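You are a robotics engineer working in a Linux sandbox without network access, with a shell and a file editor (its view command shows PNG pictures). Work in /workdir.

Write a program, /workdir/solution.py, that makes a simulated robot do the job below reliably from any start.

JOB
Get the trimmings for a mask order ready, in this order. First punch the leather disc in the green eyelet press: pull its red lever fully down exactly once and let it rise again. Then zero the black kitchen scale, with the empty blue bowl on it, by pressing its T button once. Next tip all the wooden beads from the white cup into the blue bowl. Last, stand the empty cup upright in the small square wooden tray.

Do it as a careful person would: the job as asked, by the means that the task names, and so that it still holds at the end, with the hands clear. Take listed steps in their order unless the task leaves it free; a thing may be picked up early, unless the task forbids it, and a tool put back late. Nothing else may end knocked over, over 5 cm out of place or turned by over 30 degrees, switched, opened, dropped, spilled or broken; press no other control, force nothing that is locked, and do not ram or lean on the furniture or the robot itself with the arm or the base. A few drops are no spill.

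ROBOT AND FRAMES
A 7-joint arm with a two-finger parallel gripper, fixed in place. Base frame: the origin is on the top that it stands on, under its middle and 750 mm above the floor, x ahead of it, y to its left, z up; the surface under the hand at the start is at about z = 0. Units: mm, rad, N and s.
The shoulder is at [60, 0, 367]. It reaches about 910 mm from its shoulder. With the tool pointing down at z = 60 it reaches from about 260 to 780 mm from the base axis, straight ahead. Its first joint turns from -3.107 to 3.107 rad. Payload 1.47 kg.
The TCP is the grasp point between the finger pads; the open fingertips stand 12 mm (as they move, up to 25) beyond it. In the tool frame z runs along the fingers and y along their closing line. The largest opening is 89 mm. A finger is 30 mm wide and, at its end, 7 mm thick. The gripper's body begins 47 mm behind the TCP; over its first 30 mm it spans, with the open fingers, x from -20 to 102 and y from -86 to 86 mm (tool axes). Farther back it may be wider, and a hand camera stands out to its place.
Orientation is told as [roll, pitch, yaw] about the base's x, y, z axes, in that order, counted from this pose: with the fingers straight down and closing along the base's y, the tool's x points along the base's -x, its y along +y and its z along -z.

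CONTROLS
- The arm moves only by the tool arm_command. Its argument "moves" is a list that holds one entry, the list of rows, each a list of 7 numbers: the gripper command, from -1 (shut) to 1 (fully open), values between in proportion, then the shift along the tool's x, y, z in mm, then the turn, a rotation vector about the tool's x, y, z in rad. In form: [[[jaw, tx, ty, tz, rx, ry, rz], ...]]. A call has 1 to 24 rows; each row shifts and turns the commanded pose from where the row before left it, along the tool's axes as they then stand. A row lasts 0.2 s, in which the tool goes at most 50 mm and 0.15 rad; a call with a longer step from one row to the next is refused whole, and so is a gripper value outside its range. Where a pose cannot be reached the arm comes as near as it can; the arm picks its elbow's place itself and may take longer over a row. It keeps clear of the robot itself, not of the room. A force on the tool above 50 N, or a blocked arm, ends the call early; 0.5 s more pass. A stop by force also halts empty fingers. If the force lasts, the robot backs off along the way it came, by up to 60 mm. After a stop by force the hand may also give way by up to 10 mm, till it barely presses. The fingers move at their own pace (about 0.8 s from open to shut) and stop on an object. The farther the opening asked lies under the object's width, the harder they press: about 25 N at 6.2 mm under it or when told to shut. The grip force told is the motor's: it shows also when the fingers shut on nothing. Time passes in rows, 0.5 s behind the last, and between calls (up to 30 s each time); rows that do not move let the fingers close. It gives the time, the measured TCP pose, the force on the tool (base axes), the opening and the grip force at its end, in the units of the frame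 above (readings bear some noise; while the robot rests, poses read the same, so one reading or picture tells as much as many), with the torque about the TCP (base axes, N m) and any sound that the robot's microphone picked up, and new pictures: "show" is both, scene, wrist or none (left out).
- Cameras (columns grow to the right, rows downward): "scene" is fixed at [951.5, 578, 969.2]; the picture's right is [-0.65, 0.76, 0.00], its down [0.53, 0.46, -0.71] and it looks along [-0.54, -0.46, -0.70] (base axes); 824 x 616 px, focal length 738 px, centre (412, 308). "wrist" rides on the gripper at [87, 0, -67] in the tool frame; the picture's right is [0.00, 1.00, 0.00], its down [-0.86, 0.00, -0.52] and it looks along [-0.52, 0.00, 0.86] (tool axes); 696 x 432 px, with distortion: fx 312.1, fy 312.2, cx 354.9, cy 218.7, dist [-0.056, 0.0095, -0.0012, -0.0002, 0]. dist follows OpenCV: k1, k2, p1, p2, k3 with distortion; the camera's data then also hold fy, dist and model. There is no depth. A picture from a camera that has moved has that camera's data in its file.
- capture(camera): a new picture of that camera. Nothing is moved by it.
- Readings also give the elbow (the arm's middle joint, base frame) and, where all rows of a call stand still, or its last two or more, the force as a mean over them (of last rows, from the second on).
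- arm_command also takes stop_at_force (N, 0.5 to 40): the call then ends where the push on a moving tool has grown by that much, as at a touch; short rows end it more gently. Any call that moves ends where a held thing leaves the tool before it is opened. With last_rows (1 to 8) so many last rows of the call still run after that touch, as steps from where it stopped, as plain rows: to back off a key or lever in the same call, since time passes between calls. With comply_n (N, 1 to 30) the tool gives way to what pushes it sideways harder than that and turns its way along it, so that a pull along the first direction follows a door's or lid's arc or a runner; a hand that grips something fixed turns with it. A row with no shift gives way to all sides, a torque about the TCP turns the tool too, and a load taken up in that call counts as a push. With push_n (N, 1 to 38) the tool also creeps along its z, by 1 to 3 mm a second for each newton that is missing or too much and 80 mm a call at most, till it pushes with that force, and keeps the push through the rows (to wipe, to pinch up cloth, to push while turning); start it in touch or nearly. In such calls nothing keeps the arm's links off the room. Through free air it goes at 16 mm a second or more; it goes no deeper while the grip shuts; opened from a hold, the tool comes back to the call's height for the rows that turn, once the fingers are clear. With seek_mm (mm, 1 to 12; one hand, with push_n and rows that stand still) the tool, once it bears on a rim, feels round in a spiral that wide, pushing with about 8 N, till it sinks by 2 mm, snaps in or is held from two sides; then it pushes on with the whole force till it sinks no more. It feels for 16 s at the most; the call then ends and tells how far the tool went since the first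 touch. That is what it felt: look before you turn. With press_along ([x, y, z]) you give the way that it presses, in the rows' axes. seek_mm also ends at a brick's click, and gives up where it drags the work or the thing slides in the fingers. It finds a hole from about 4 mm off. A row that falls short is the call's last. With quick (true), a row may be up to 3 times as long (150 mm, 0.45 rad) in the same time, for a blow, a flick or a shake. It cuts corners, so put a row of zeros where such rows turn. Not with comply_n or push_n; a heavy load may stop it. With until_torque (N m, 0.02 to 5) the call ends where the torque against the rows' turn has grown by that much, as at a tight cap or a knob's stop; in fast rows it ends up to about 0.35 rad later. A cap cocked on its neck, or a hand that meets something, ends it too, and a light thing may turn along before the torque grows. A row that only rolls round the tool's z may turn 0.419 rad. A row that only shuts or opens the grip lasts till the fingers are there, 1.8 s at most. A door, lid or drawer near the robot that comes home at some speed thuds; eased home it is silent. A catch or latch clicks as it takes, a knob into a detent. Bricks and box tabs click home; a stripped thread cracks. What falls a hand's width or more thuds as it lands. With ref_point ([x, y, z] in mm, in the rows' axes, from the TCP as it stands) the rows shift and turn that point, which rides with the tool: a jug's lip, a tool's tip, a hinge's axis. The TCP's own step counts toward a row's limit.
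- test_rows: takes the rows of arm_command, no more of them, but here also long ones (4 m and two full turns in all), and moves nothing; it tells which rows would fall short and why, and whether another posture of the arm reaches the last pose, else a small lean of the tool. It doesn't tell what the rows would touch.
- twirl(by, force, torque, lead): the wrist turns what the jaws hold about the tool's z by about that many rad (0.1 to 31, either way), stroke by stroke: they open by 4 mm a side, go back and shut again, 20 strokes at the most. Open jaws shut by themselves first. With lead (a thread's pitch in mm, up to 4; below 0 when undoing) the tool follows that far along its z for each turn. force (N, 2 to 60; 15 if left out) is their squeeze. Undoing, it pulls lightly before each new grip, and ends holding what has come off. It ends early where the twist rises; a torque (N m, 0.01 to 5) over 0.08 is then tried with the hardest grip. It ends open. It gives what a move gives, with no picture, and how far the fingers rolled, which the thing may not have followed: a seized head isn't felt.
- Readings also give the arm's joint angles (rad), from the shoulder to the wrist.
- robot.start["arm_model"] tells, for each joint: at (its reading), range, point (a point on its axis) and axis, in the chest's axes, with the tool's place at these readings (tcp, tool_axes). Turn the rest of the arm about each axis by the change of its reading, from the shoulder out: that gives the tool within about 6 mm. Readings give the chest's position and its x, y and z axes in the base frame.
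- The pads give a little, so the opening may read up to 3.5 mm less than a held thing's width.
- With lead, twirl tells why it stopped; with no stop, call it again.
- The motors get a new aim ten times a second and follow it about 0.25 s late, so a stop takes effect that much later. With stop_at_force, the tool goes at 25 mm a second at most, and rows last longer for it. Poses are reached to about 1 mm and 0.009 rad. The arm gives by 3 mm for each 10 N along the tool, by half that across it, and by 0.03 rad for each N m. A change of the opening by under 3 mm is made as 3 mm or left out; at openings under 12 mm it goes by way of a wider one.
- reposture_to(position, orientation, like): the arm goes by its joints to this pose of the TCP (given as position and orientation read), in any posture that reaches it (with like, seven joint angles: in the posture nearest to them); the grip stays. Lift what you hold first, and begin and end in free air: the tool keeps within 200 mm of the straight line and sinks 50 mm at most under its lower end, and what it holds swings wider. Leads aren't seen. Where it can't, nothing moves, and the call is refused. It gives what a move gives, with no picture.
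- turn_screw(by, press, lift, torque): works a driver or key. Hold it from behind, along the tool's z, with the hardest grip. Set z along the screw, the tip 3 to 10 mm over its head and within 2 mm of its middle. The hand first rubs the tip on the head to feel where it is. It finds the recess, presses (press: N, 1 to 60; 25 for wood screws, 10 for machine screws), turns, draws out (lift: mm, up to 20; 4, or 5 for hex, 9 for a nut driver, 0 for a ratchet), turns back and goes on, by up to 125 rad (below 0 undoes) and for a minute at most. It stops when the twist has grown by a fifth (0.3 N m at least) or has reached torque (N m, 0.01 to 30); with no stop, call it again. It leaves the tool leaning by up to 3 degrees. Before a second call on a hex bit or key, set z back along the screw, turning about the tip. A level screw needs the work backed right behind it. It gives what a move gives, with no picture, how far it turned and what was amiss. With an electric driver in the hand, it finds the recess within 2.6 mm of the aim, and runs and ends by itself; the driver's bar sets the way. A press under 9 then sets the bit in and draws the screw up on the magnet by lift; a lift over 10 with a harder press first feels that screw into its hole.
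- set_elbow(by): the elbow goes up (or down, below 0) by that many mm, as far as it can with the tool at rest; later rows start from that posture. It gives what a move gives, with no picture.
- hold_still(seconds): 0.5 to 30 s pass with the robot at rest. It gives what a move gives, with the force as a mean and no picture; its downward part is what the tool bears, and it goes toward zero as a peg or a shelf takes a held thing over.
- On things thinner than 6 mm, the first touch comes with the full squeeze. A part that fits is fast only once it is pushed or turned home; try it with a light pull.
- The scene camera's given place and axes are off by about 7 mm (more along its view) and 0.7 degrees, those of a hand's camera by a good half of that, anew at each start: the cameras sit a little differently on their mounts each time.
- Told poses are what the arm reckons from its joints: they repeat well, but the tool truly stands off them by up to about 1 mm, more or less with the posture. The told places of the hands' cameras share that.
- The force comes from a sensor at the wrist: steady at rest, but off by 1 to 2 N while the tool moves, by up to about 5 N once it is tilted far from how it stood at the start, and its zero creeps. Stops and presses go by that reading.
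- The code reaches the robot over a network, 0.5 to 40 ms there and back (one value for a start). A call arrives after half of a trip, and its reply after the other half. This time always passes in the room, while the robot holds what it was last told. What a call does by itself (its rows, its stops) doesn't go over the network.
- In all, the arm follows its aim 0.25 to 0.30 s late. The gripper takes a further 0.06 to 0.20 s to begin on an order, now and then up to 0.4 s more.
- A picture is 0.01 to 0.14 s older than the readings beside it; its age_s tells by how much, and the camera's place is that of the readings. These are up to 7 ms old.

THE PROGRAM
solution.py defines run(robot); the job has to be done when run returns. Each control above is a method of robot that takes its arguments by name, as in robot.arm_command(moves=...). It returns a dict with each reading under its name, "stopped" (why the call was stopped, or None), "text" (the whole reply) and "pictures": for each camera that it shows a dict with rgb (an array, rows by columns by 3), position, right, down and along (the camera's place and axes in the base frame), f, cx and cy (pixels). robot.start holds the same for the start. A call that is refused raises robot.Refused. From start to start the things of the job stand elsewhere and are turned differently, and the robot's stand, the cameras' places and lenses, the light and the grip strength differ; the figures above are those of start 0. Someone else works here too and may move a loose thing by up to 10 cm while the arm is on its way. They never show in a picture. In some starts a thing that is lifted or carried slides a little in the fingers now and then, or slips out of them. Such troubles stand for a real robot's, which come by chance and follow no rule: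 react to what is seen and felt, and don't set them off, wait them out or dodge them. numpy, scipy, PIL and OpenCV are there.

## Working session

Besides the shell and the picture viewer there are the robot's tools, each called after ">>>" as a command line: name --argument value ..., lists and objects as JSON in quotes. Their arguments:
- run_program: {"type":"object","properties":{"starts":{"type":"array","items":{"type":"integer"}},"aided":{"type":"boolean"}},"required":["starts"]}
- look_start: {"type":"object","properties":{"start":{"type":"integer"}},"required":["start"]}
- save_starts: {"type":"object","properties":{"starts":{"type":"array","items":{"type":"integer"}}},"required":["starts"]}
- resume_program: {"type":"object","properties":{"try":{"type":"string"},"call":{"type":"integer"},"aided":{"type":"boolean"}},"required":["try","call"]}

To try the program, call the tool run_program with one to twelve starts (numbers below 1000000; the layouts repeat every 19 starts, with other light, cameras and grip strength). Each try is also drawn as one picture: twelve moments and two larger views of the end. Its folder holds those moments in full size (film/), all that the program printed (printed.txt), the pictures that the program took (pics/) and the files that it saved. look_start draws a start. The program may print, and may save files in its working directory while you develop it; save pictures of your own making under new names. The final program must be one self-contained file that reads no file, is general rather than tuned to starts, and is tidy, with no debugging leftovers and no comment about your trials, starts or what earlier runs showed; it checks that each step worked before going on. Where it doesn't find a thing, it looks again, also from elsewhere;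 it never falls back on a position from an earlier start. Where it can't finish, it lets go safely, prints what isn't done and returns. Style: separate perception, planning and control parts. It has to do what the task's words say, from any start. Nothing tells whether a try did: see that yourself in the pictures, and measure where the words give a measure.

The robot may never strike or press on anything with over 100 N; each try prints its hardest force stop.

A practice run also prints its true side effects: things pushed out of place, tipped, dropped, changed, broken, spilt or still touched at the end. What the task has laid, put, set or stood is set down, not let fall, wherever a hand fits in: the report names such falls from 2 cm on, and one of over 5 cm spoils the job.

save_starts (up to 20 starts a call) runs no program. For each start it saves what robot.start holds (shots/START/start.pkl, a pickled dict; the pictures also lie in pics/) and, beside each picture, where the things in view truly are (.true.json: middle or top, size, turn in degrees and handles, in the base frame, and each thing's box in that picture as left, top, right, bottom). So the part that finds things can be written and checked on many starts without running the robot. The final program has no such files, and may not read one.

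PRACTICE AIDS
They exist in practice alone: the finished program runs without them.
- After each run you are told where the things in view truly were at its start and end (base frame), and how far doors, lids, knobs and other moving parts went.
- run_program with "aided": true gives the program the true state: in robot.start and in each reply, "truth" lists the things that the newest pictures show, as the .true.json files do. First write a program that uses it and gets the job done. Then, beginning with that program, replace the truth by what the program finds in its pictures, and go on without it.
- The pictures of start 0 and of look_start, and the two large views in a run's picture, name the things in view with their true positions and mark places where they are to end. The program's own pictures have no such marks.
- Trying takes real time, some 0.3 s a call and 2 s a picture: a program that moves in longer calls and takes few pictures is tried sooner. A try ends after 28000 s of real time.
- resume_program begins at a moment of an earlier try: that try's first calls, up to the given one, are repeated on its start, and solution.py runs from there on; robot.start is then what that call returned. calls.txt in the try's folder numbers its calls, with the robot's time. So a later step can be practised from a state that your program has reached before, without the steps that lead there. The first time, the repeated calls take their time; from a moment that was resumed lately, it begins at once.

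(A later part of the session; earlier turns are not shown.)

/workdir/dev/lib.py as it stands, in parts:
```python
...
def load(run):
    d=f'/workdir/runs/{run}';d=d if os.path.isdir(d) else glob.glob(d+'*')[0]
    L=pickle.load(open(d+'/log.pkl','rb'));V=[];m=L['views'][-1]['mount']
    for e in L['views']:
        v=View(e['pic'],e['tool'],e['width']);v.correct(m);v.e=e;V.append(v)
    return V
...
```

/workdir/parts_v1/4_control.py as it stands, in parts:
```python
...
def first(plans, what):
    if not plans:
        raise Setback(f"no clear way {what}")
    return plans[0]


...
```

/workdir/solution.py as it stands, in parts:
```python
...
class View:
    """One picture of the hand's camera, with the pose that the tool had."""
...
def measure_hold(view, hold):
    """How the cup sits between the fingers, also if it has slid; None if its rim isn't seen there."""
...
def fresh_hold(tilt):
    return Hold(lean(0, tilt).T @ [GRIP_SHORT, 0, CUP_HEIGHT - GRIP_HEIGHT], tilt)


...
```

View /workdir/pics/c.png

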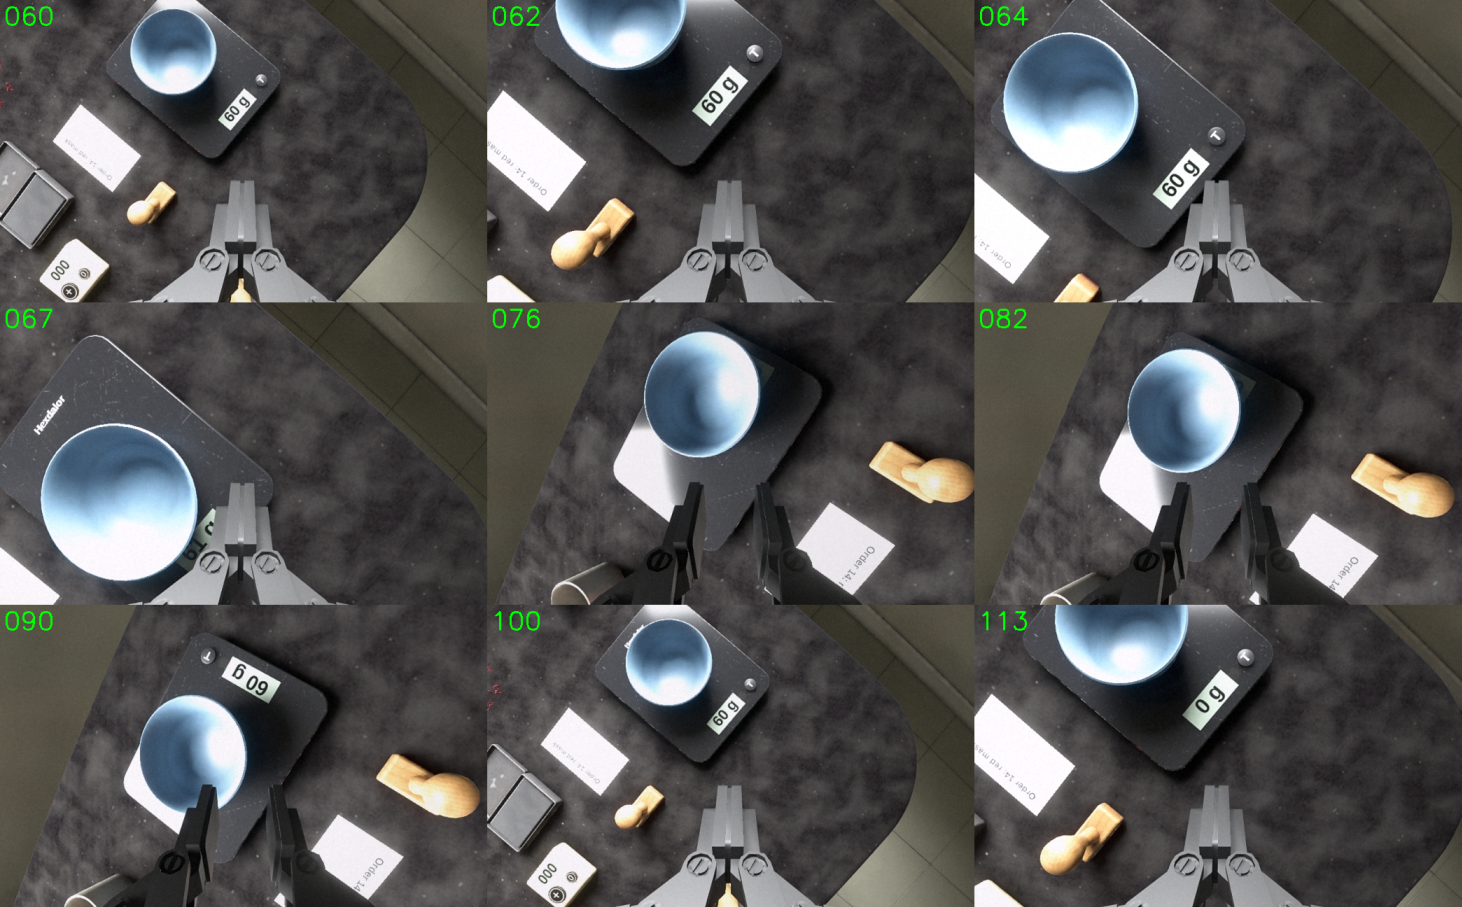

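View /workdir/pics/a.png

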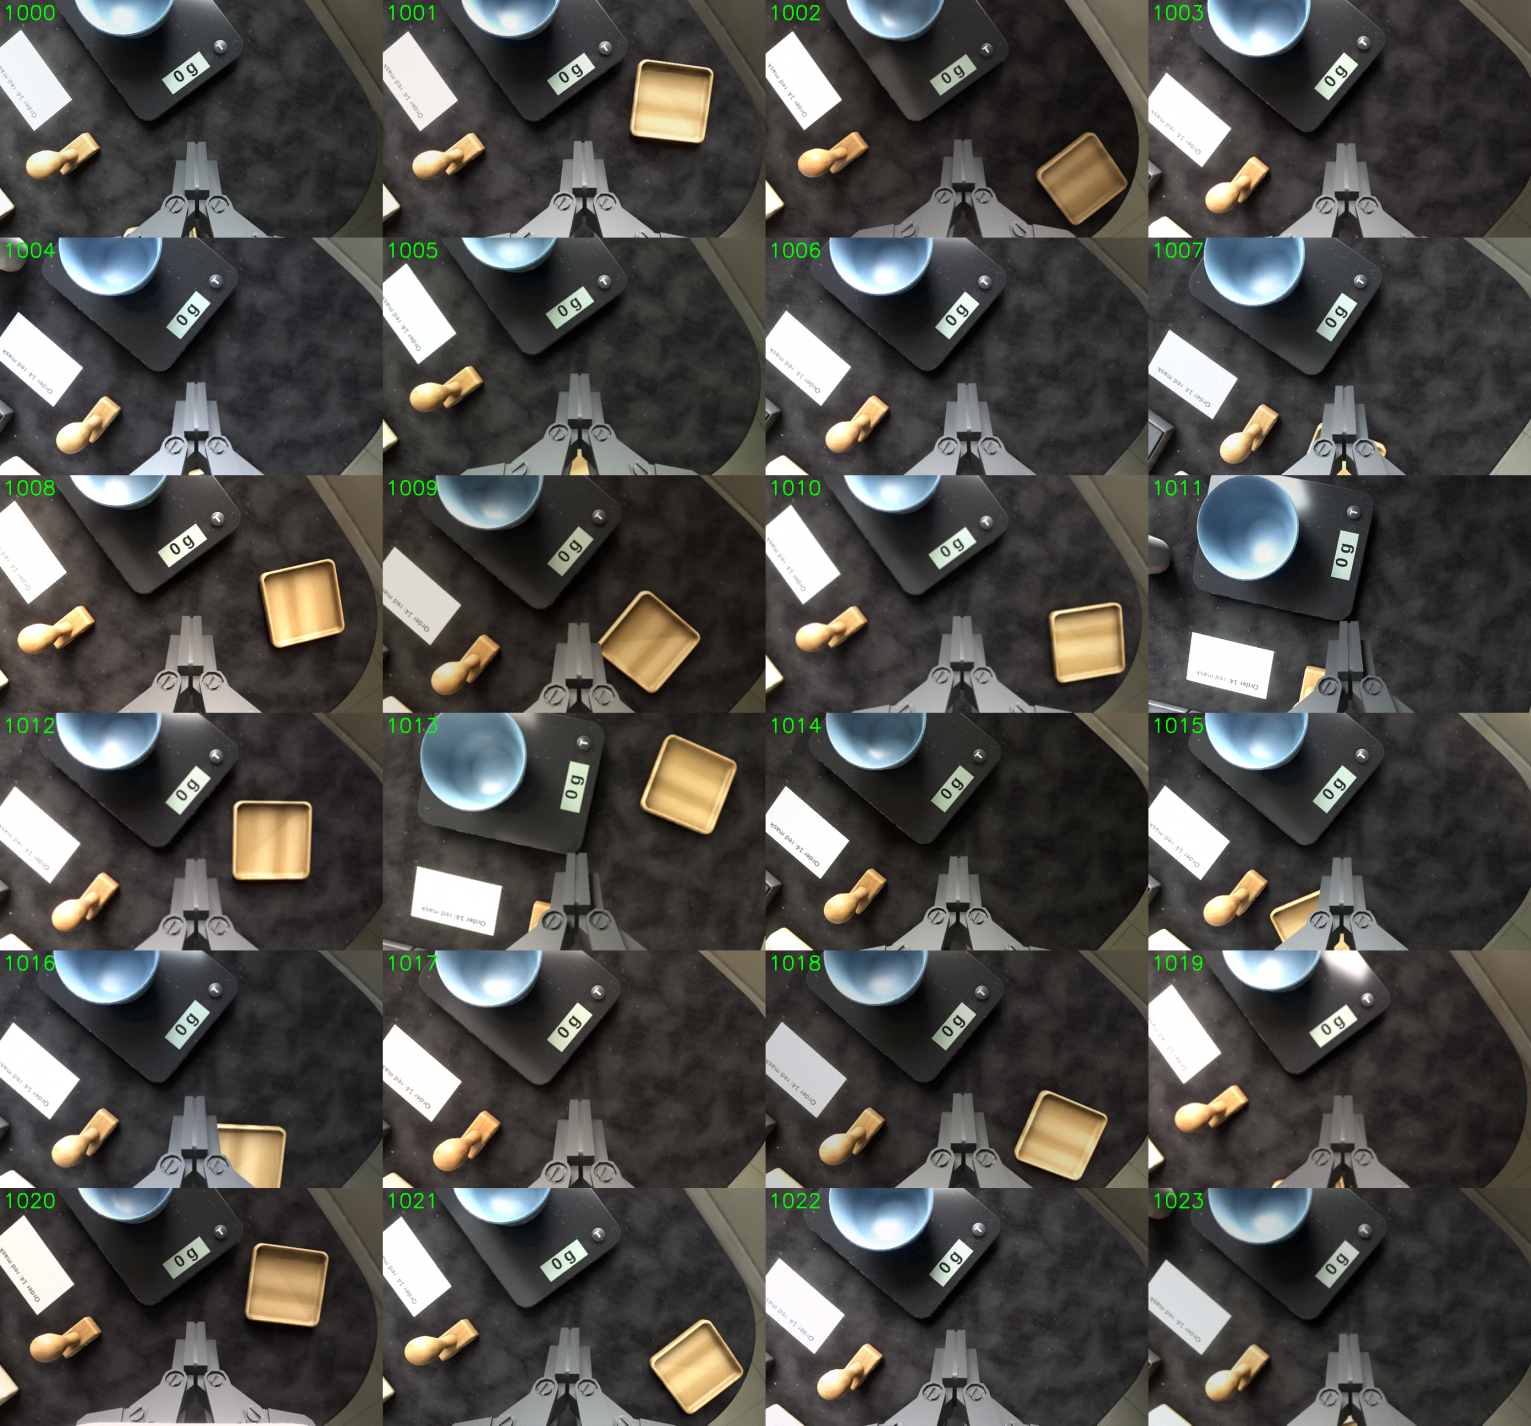

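View /workdir/pics/b.png

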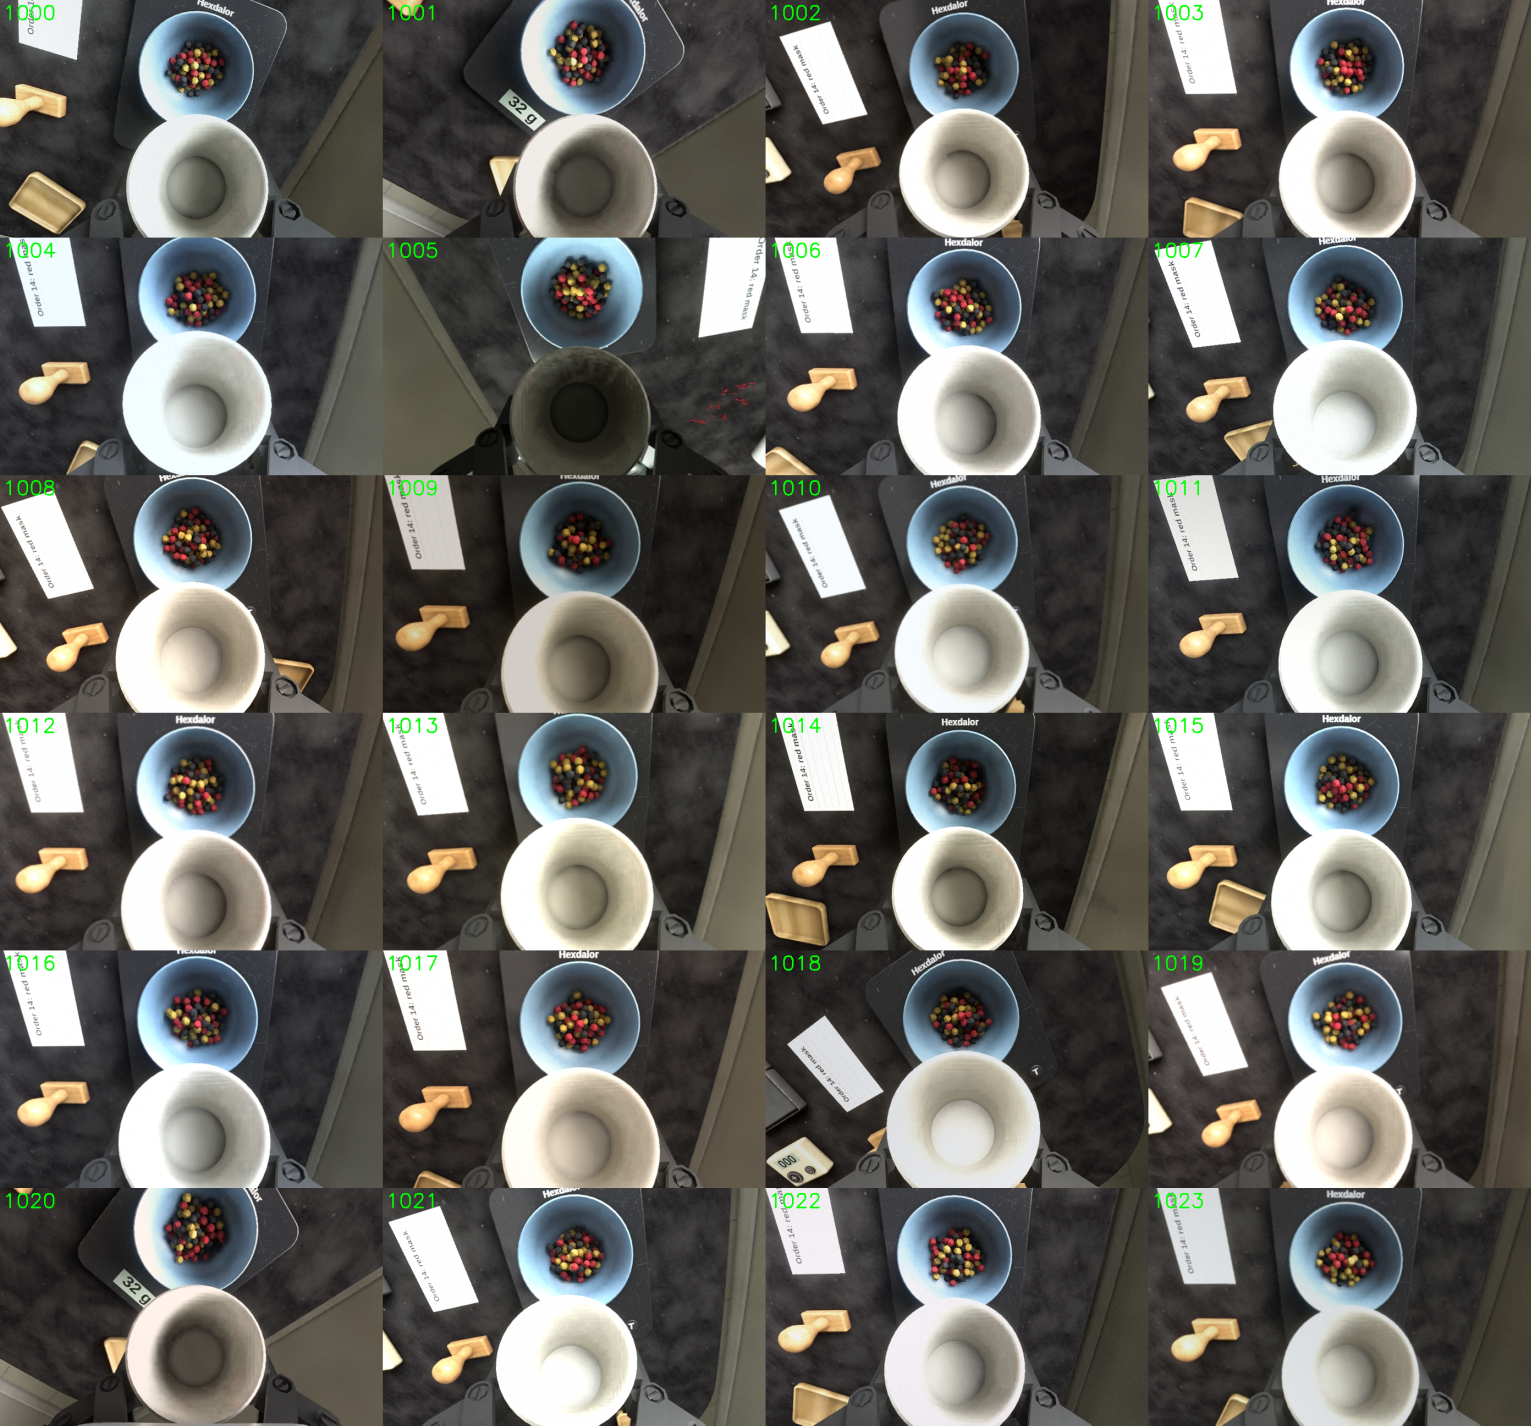

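View /workdir/pics/m.png

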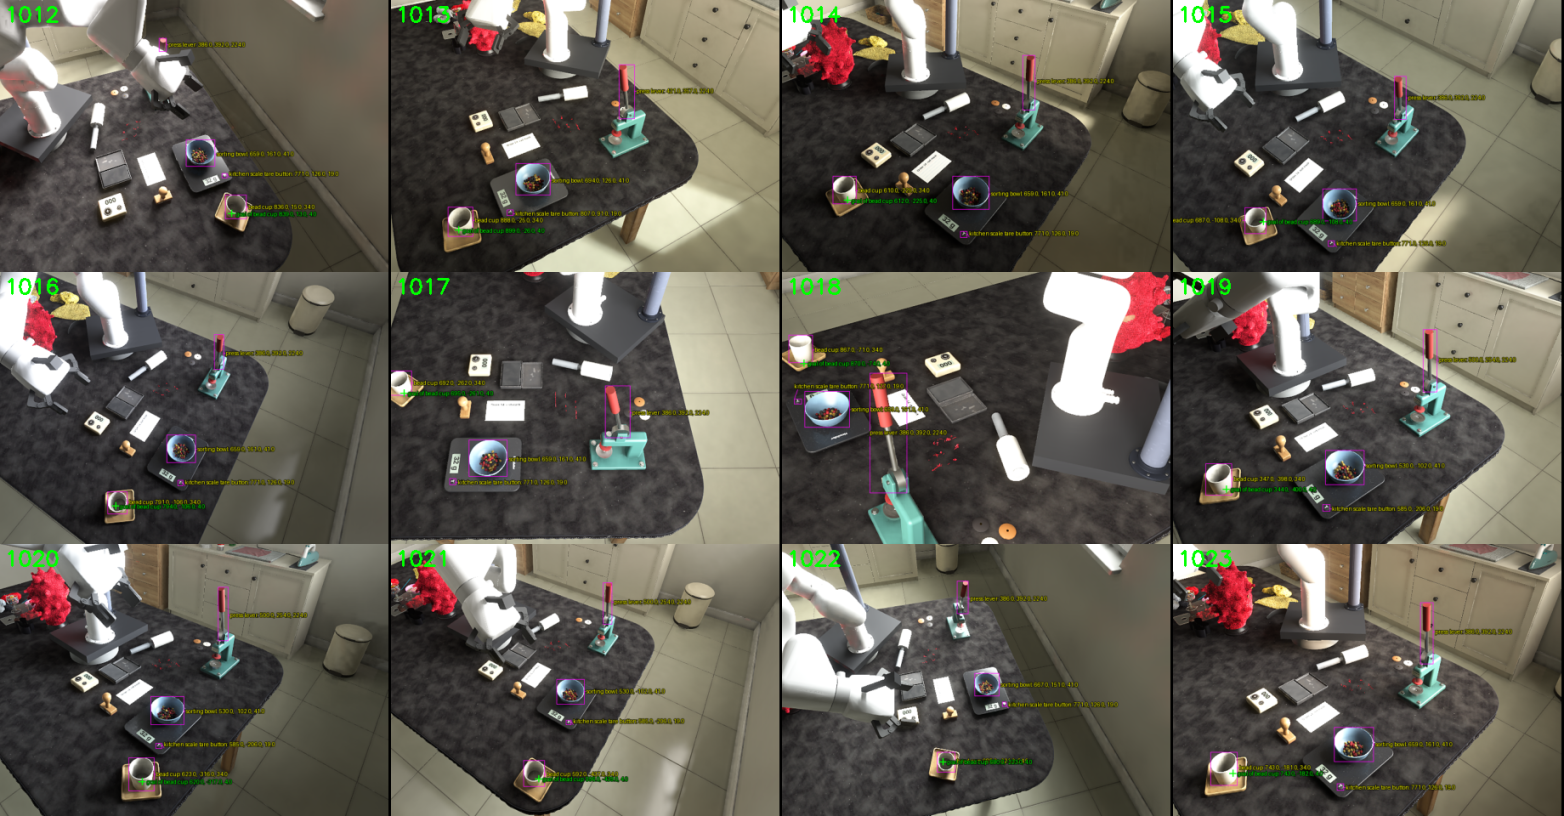

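```bash
cd /workdir && cmp solution.py runs/048_start1023/solution.py && cmp solution.py runs/047_start1000/solution.py && echo same; cat runs/048_start1017/pics/000_wrist.json; cat > dev/slid.py <<'E'
import sys,glob,json;sys.path.insert(0,'/workdir')
import numpy as np;from PIL import Image
import solution as S
from multiprocessing import Pool
M=np.array([[0,1,0],[-.857,0,-.515],[-.515,0,.857]])
def one(d):
    rows=[l.split() for l in open(d+'/calls.txt') if l[0].isdigit()]
    pics=sorted(glob.glob(d+'/pics/*_wrist.png'))[1:]
    idx=[k for k,r in enumerate(rows) if r[3]=='capture']
    h0=[k for k,r in enumerate(rows) if r[3]=='hold_still'][0]
    ps=[p for k,p in zip(idx,pics) if k>h0][3:-1]
    def view(p):
        j=json.load(open(p[:-3]+'json'));j['rgb']=np.array(Image.open(p).convert('RGB'))
        C=np.array([j[k] for k in('right','down','along')]);u,_,v=np.linalg.svd(C.T@M);R=u@v
        return S.View(j,(np.array(j['position'])-R@[87,0,-67],R),58)
    vs=[view(p) for p in ps]
    c=[(S.measure_hold(vs[0],S.fresh_hold(t)),t) for t in S.STANDING_TILTS]
    c=[(np.linalg.norm(h.rim-S.fresh_hold(t).rim),h) for h,t in c if h is not None]
    h=first=min(c,key=lambda x:x[0])[1];out=[]
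    for v in vs[1:]:
        n=S.measure_hold(v,h)
        out.append(None if n is None else round(float(np.linalg.norm(n.rim-first.rim))));h=n or h
    return d.split('start')[1],out
if __name__=='__main__':
    for r in Pool(2).map(one,sorted(glob.glob('runs/04[78]_start*'))):print(*r)
E
python3 dev/slid.py
```

```text
same
{"position": [319.3, 223.4, 646.2], "right": [-0.0015, 1.0, -0.0016], "down": [0.8559, 0.0022, 0.5171], "along": [0.5171, -0.0006, -0.8559], "f": 312.1, "cx": 354.9, "cy": 218.7, "fy": 312.2, "dist": [-0.056, 0.0095, -0.0012, -0.0002, 0], "model": "radial", "age_s": 0.044}1000 [2, 2, 2, 2, 2, 2, 2, 2, 3, 2, 2, 2]
1001 [7, 4, 6, 6, 4, 2, 1, 7, 7, 7, 7]
1002 [1, 1, 1, 1, 1, 2, 1, 1, 1, 1, 1]
1003 [1, 1, 1, 1, 1, 2, 1, 2, 2, 1, 1]
1004 [0, 3, 9, 9, 12, 11, 12, 21, 20, 22, 22, 22]
1005 [2, 2, 3, 2, 3, 2, 2, 3, 3, 3, 3]
1006 [1, 2, 2, 2, 2, 2, 5, 7, 7, 7, 8]
1007 [3, 4, 9, 9, 8, 8, 10, 10, 10, 10, 10]
1008 [0, 0, 0, 0, 0, 1, 0, 0, 0, 0, 0]
1009 [2, 2, 2, 2, 2, 2, 2, 2, 2, 2, 2]
1010 [1, 1, 1, 1, 1, 2, 1, 1, 1, 1, 1]
1011 [2, 2, 2, 2, 2, 2, 2, 2, 2, 2, 2]
1012 [1, 1, 1, 1, 1, 1, 1, 1, 1, 1, 1]
1013 [1, 1, 1, 1, 1, 2, 1, 4, 4, 4, 3]
1014 [4, 3, 3, 3, 3, 3, 3, 3, 3, 3, 3]
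1015 [2, 2, 2, 2, 2, 2, 2, 2, 2, 2, 2]
1016 [1, 1, 1, 1, 1, 1, 1, 2, 1, 1, 1]
1017 [2, 2, 2, 2, 2, 2, 2, 2, 2, 2, 2]
1018 [1, 1, 1, 1, 1, 1, 7, 6, 7, 7, 7]
1019 [1, 1, 1, 1, 1, 1, 1, 1, 2, 1, 1, 1]
1020 [1, 4, 3, 2, 3, 3, 3, 4, 4, 4, 4]
1021 [5, 5, 2, 2, 2, 2, 3, 5, 5, 5, 5]
1022 [3, 3, 3, 3, 3, 3, 3, 3, 3, 3, 3]
1023 [3, 3, 3, 3, 3, 3, 3, 3, 3, 3, 3]
```

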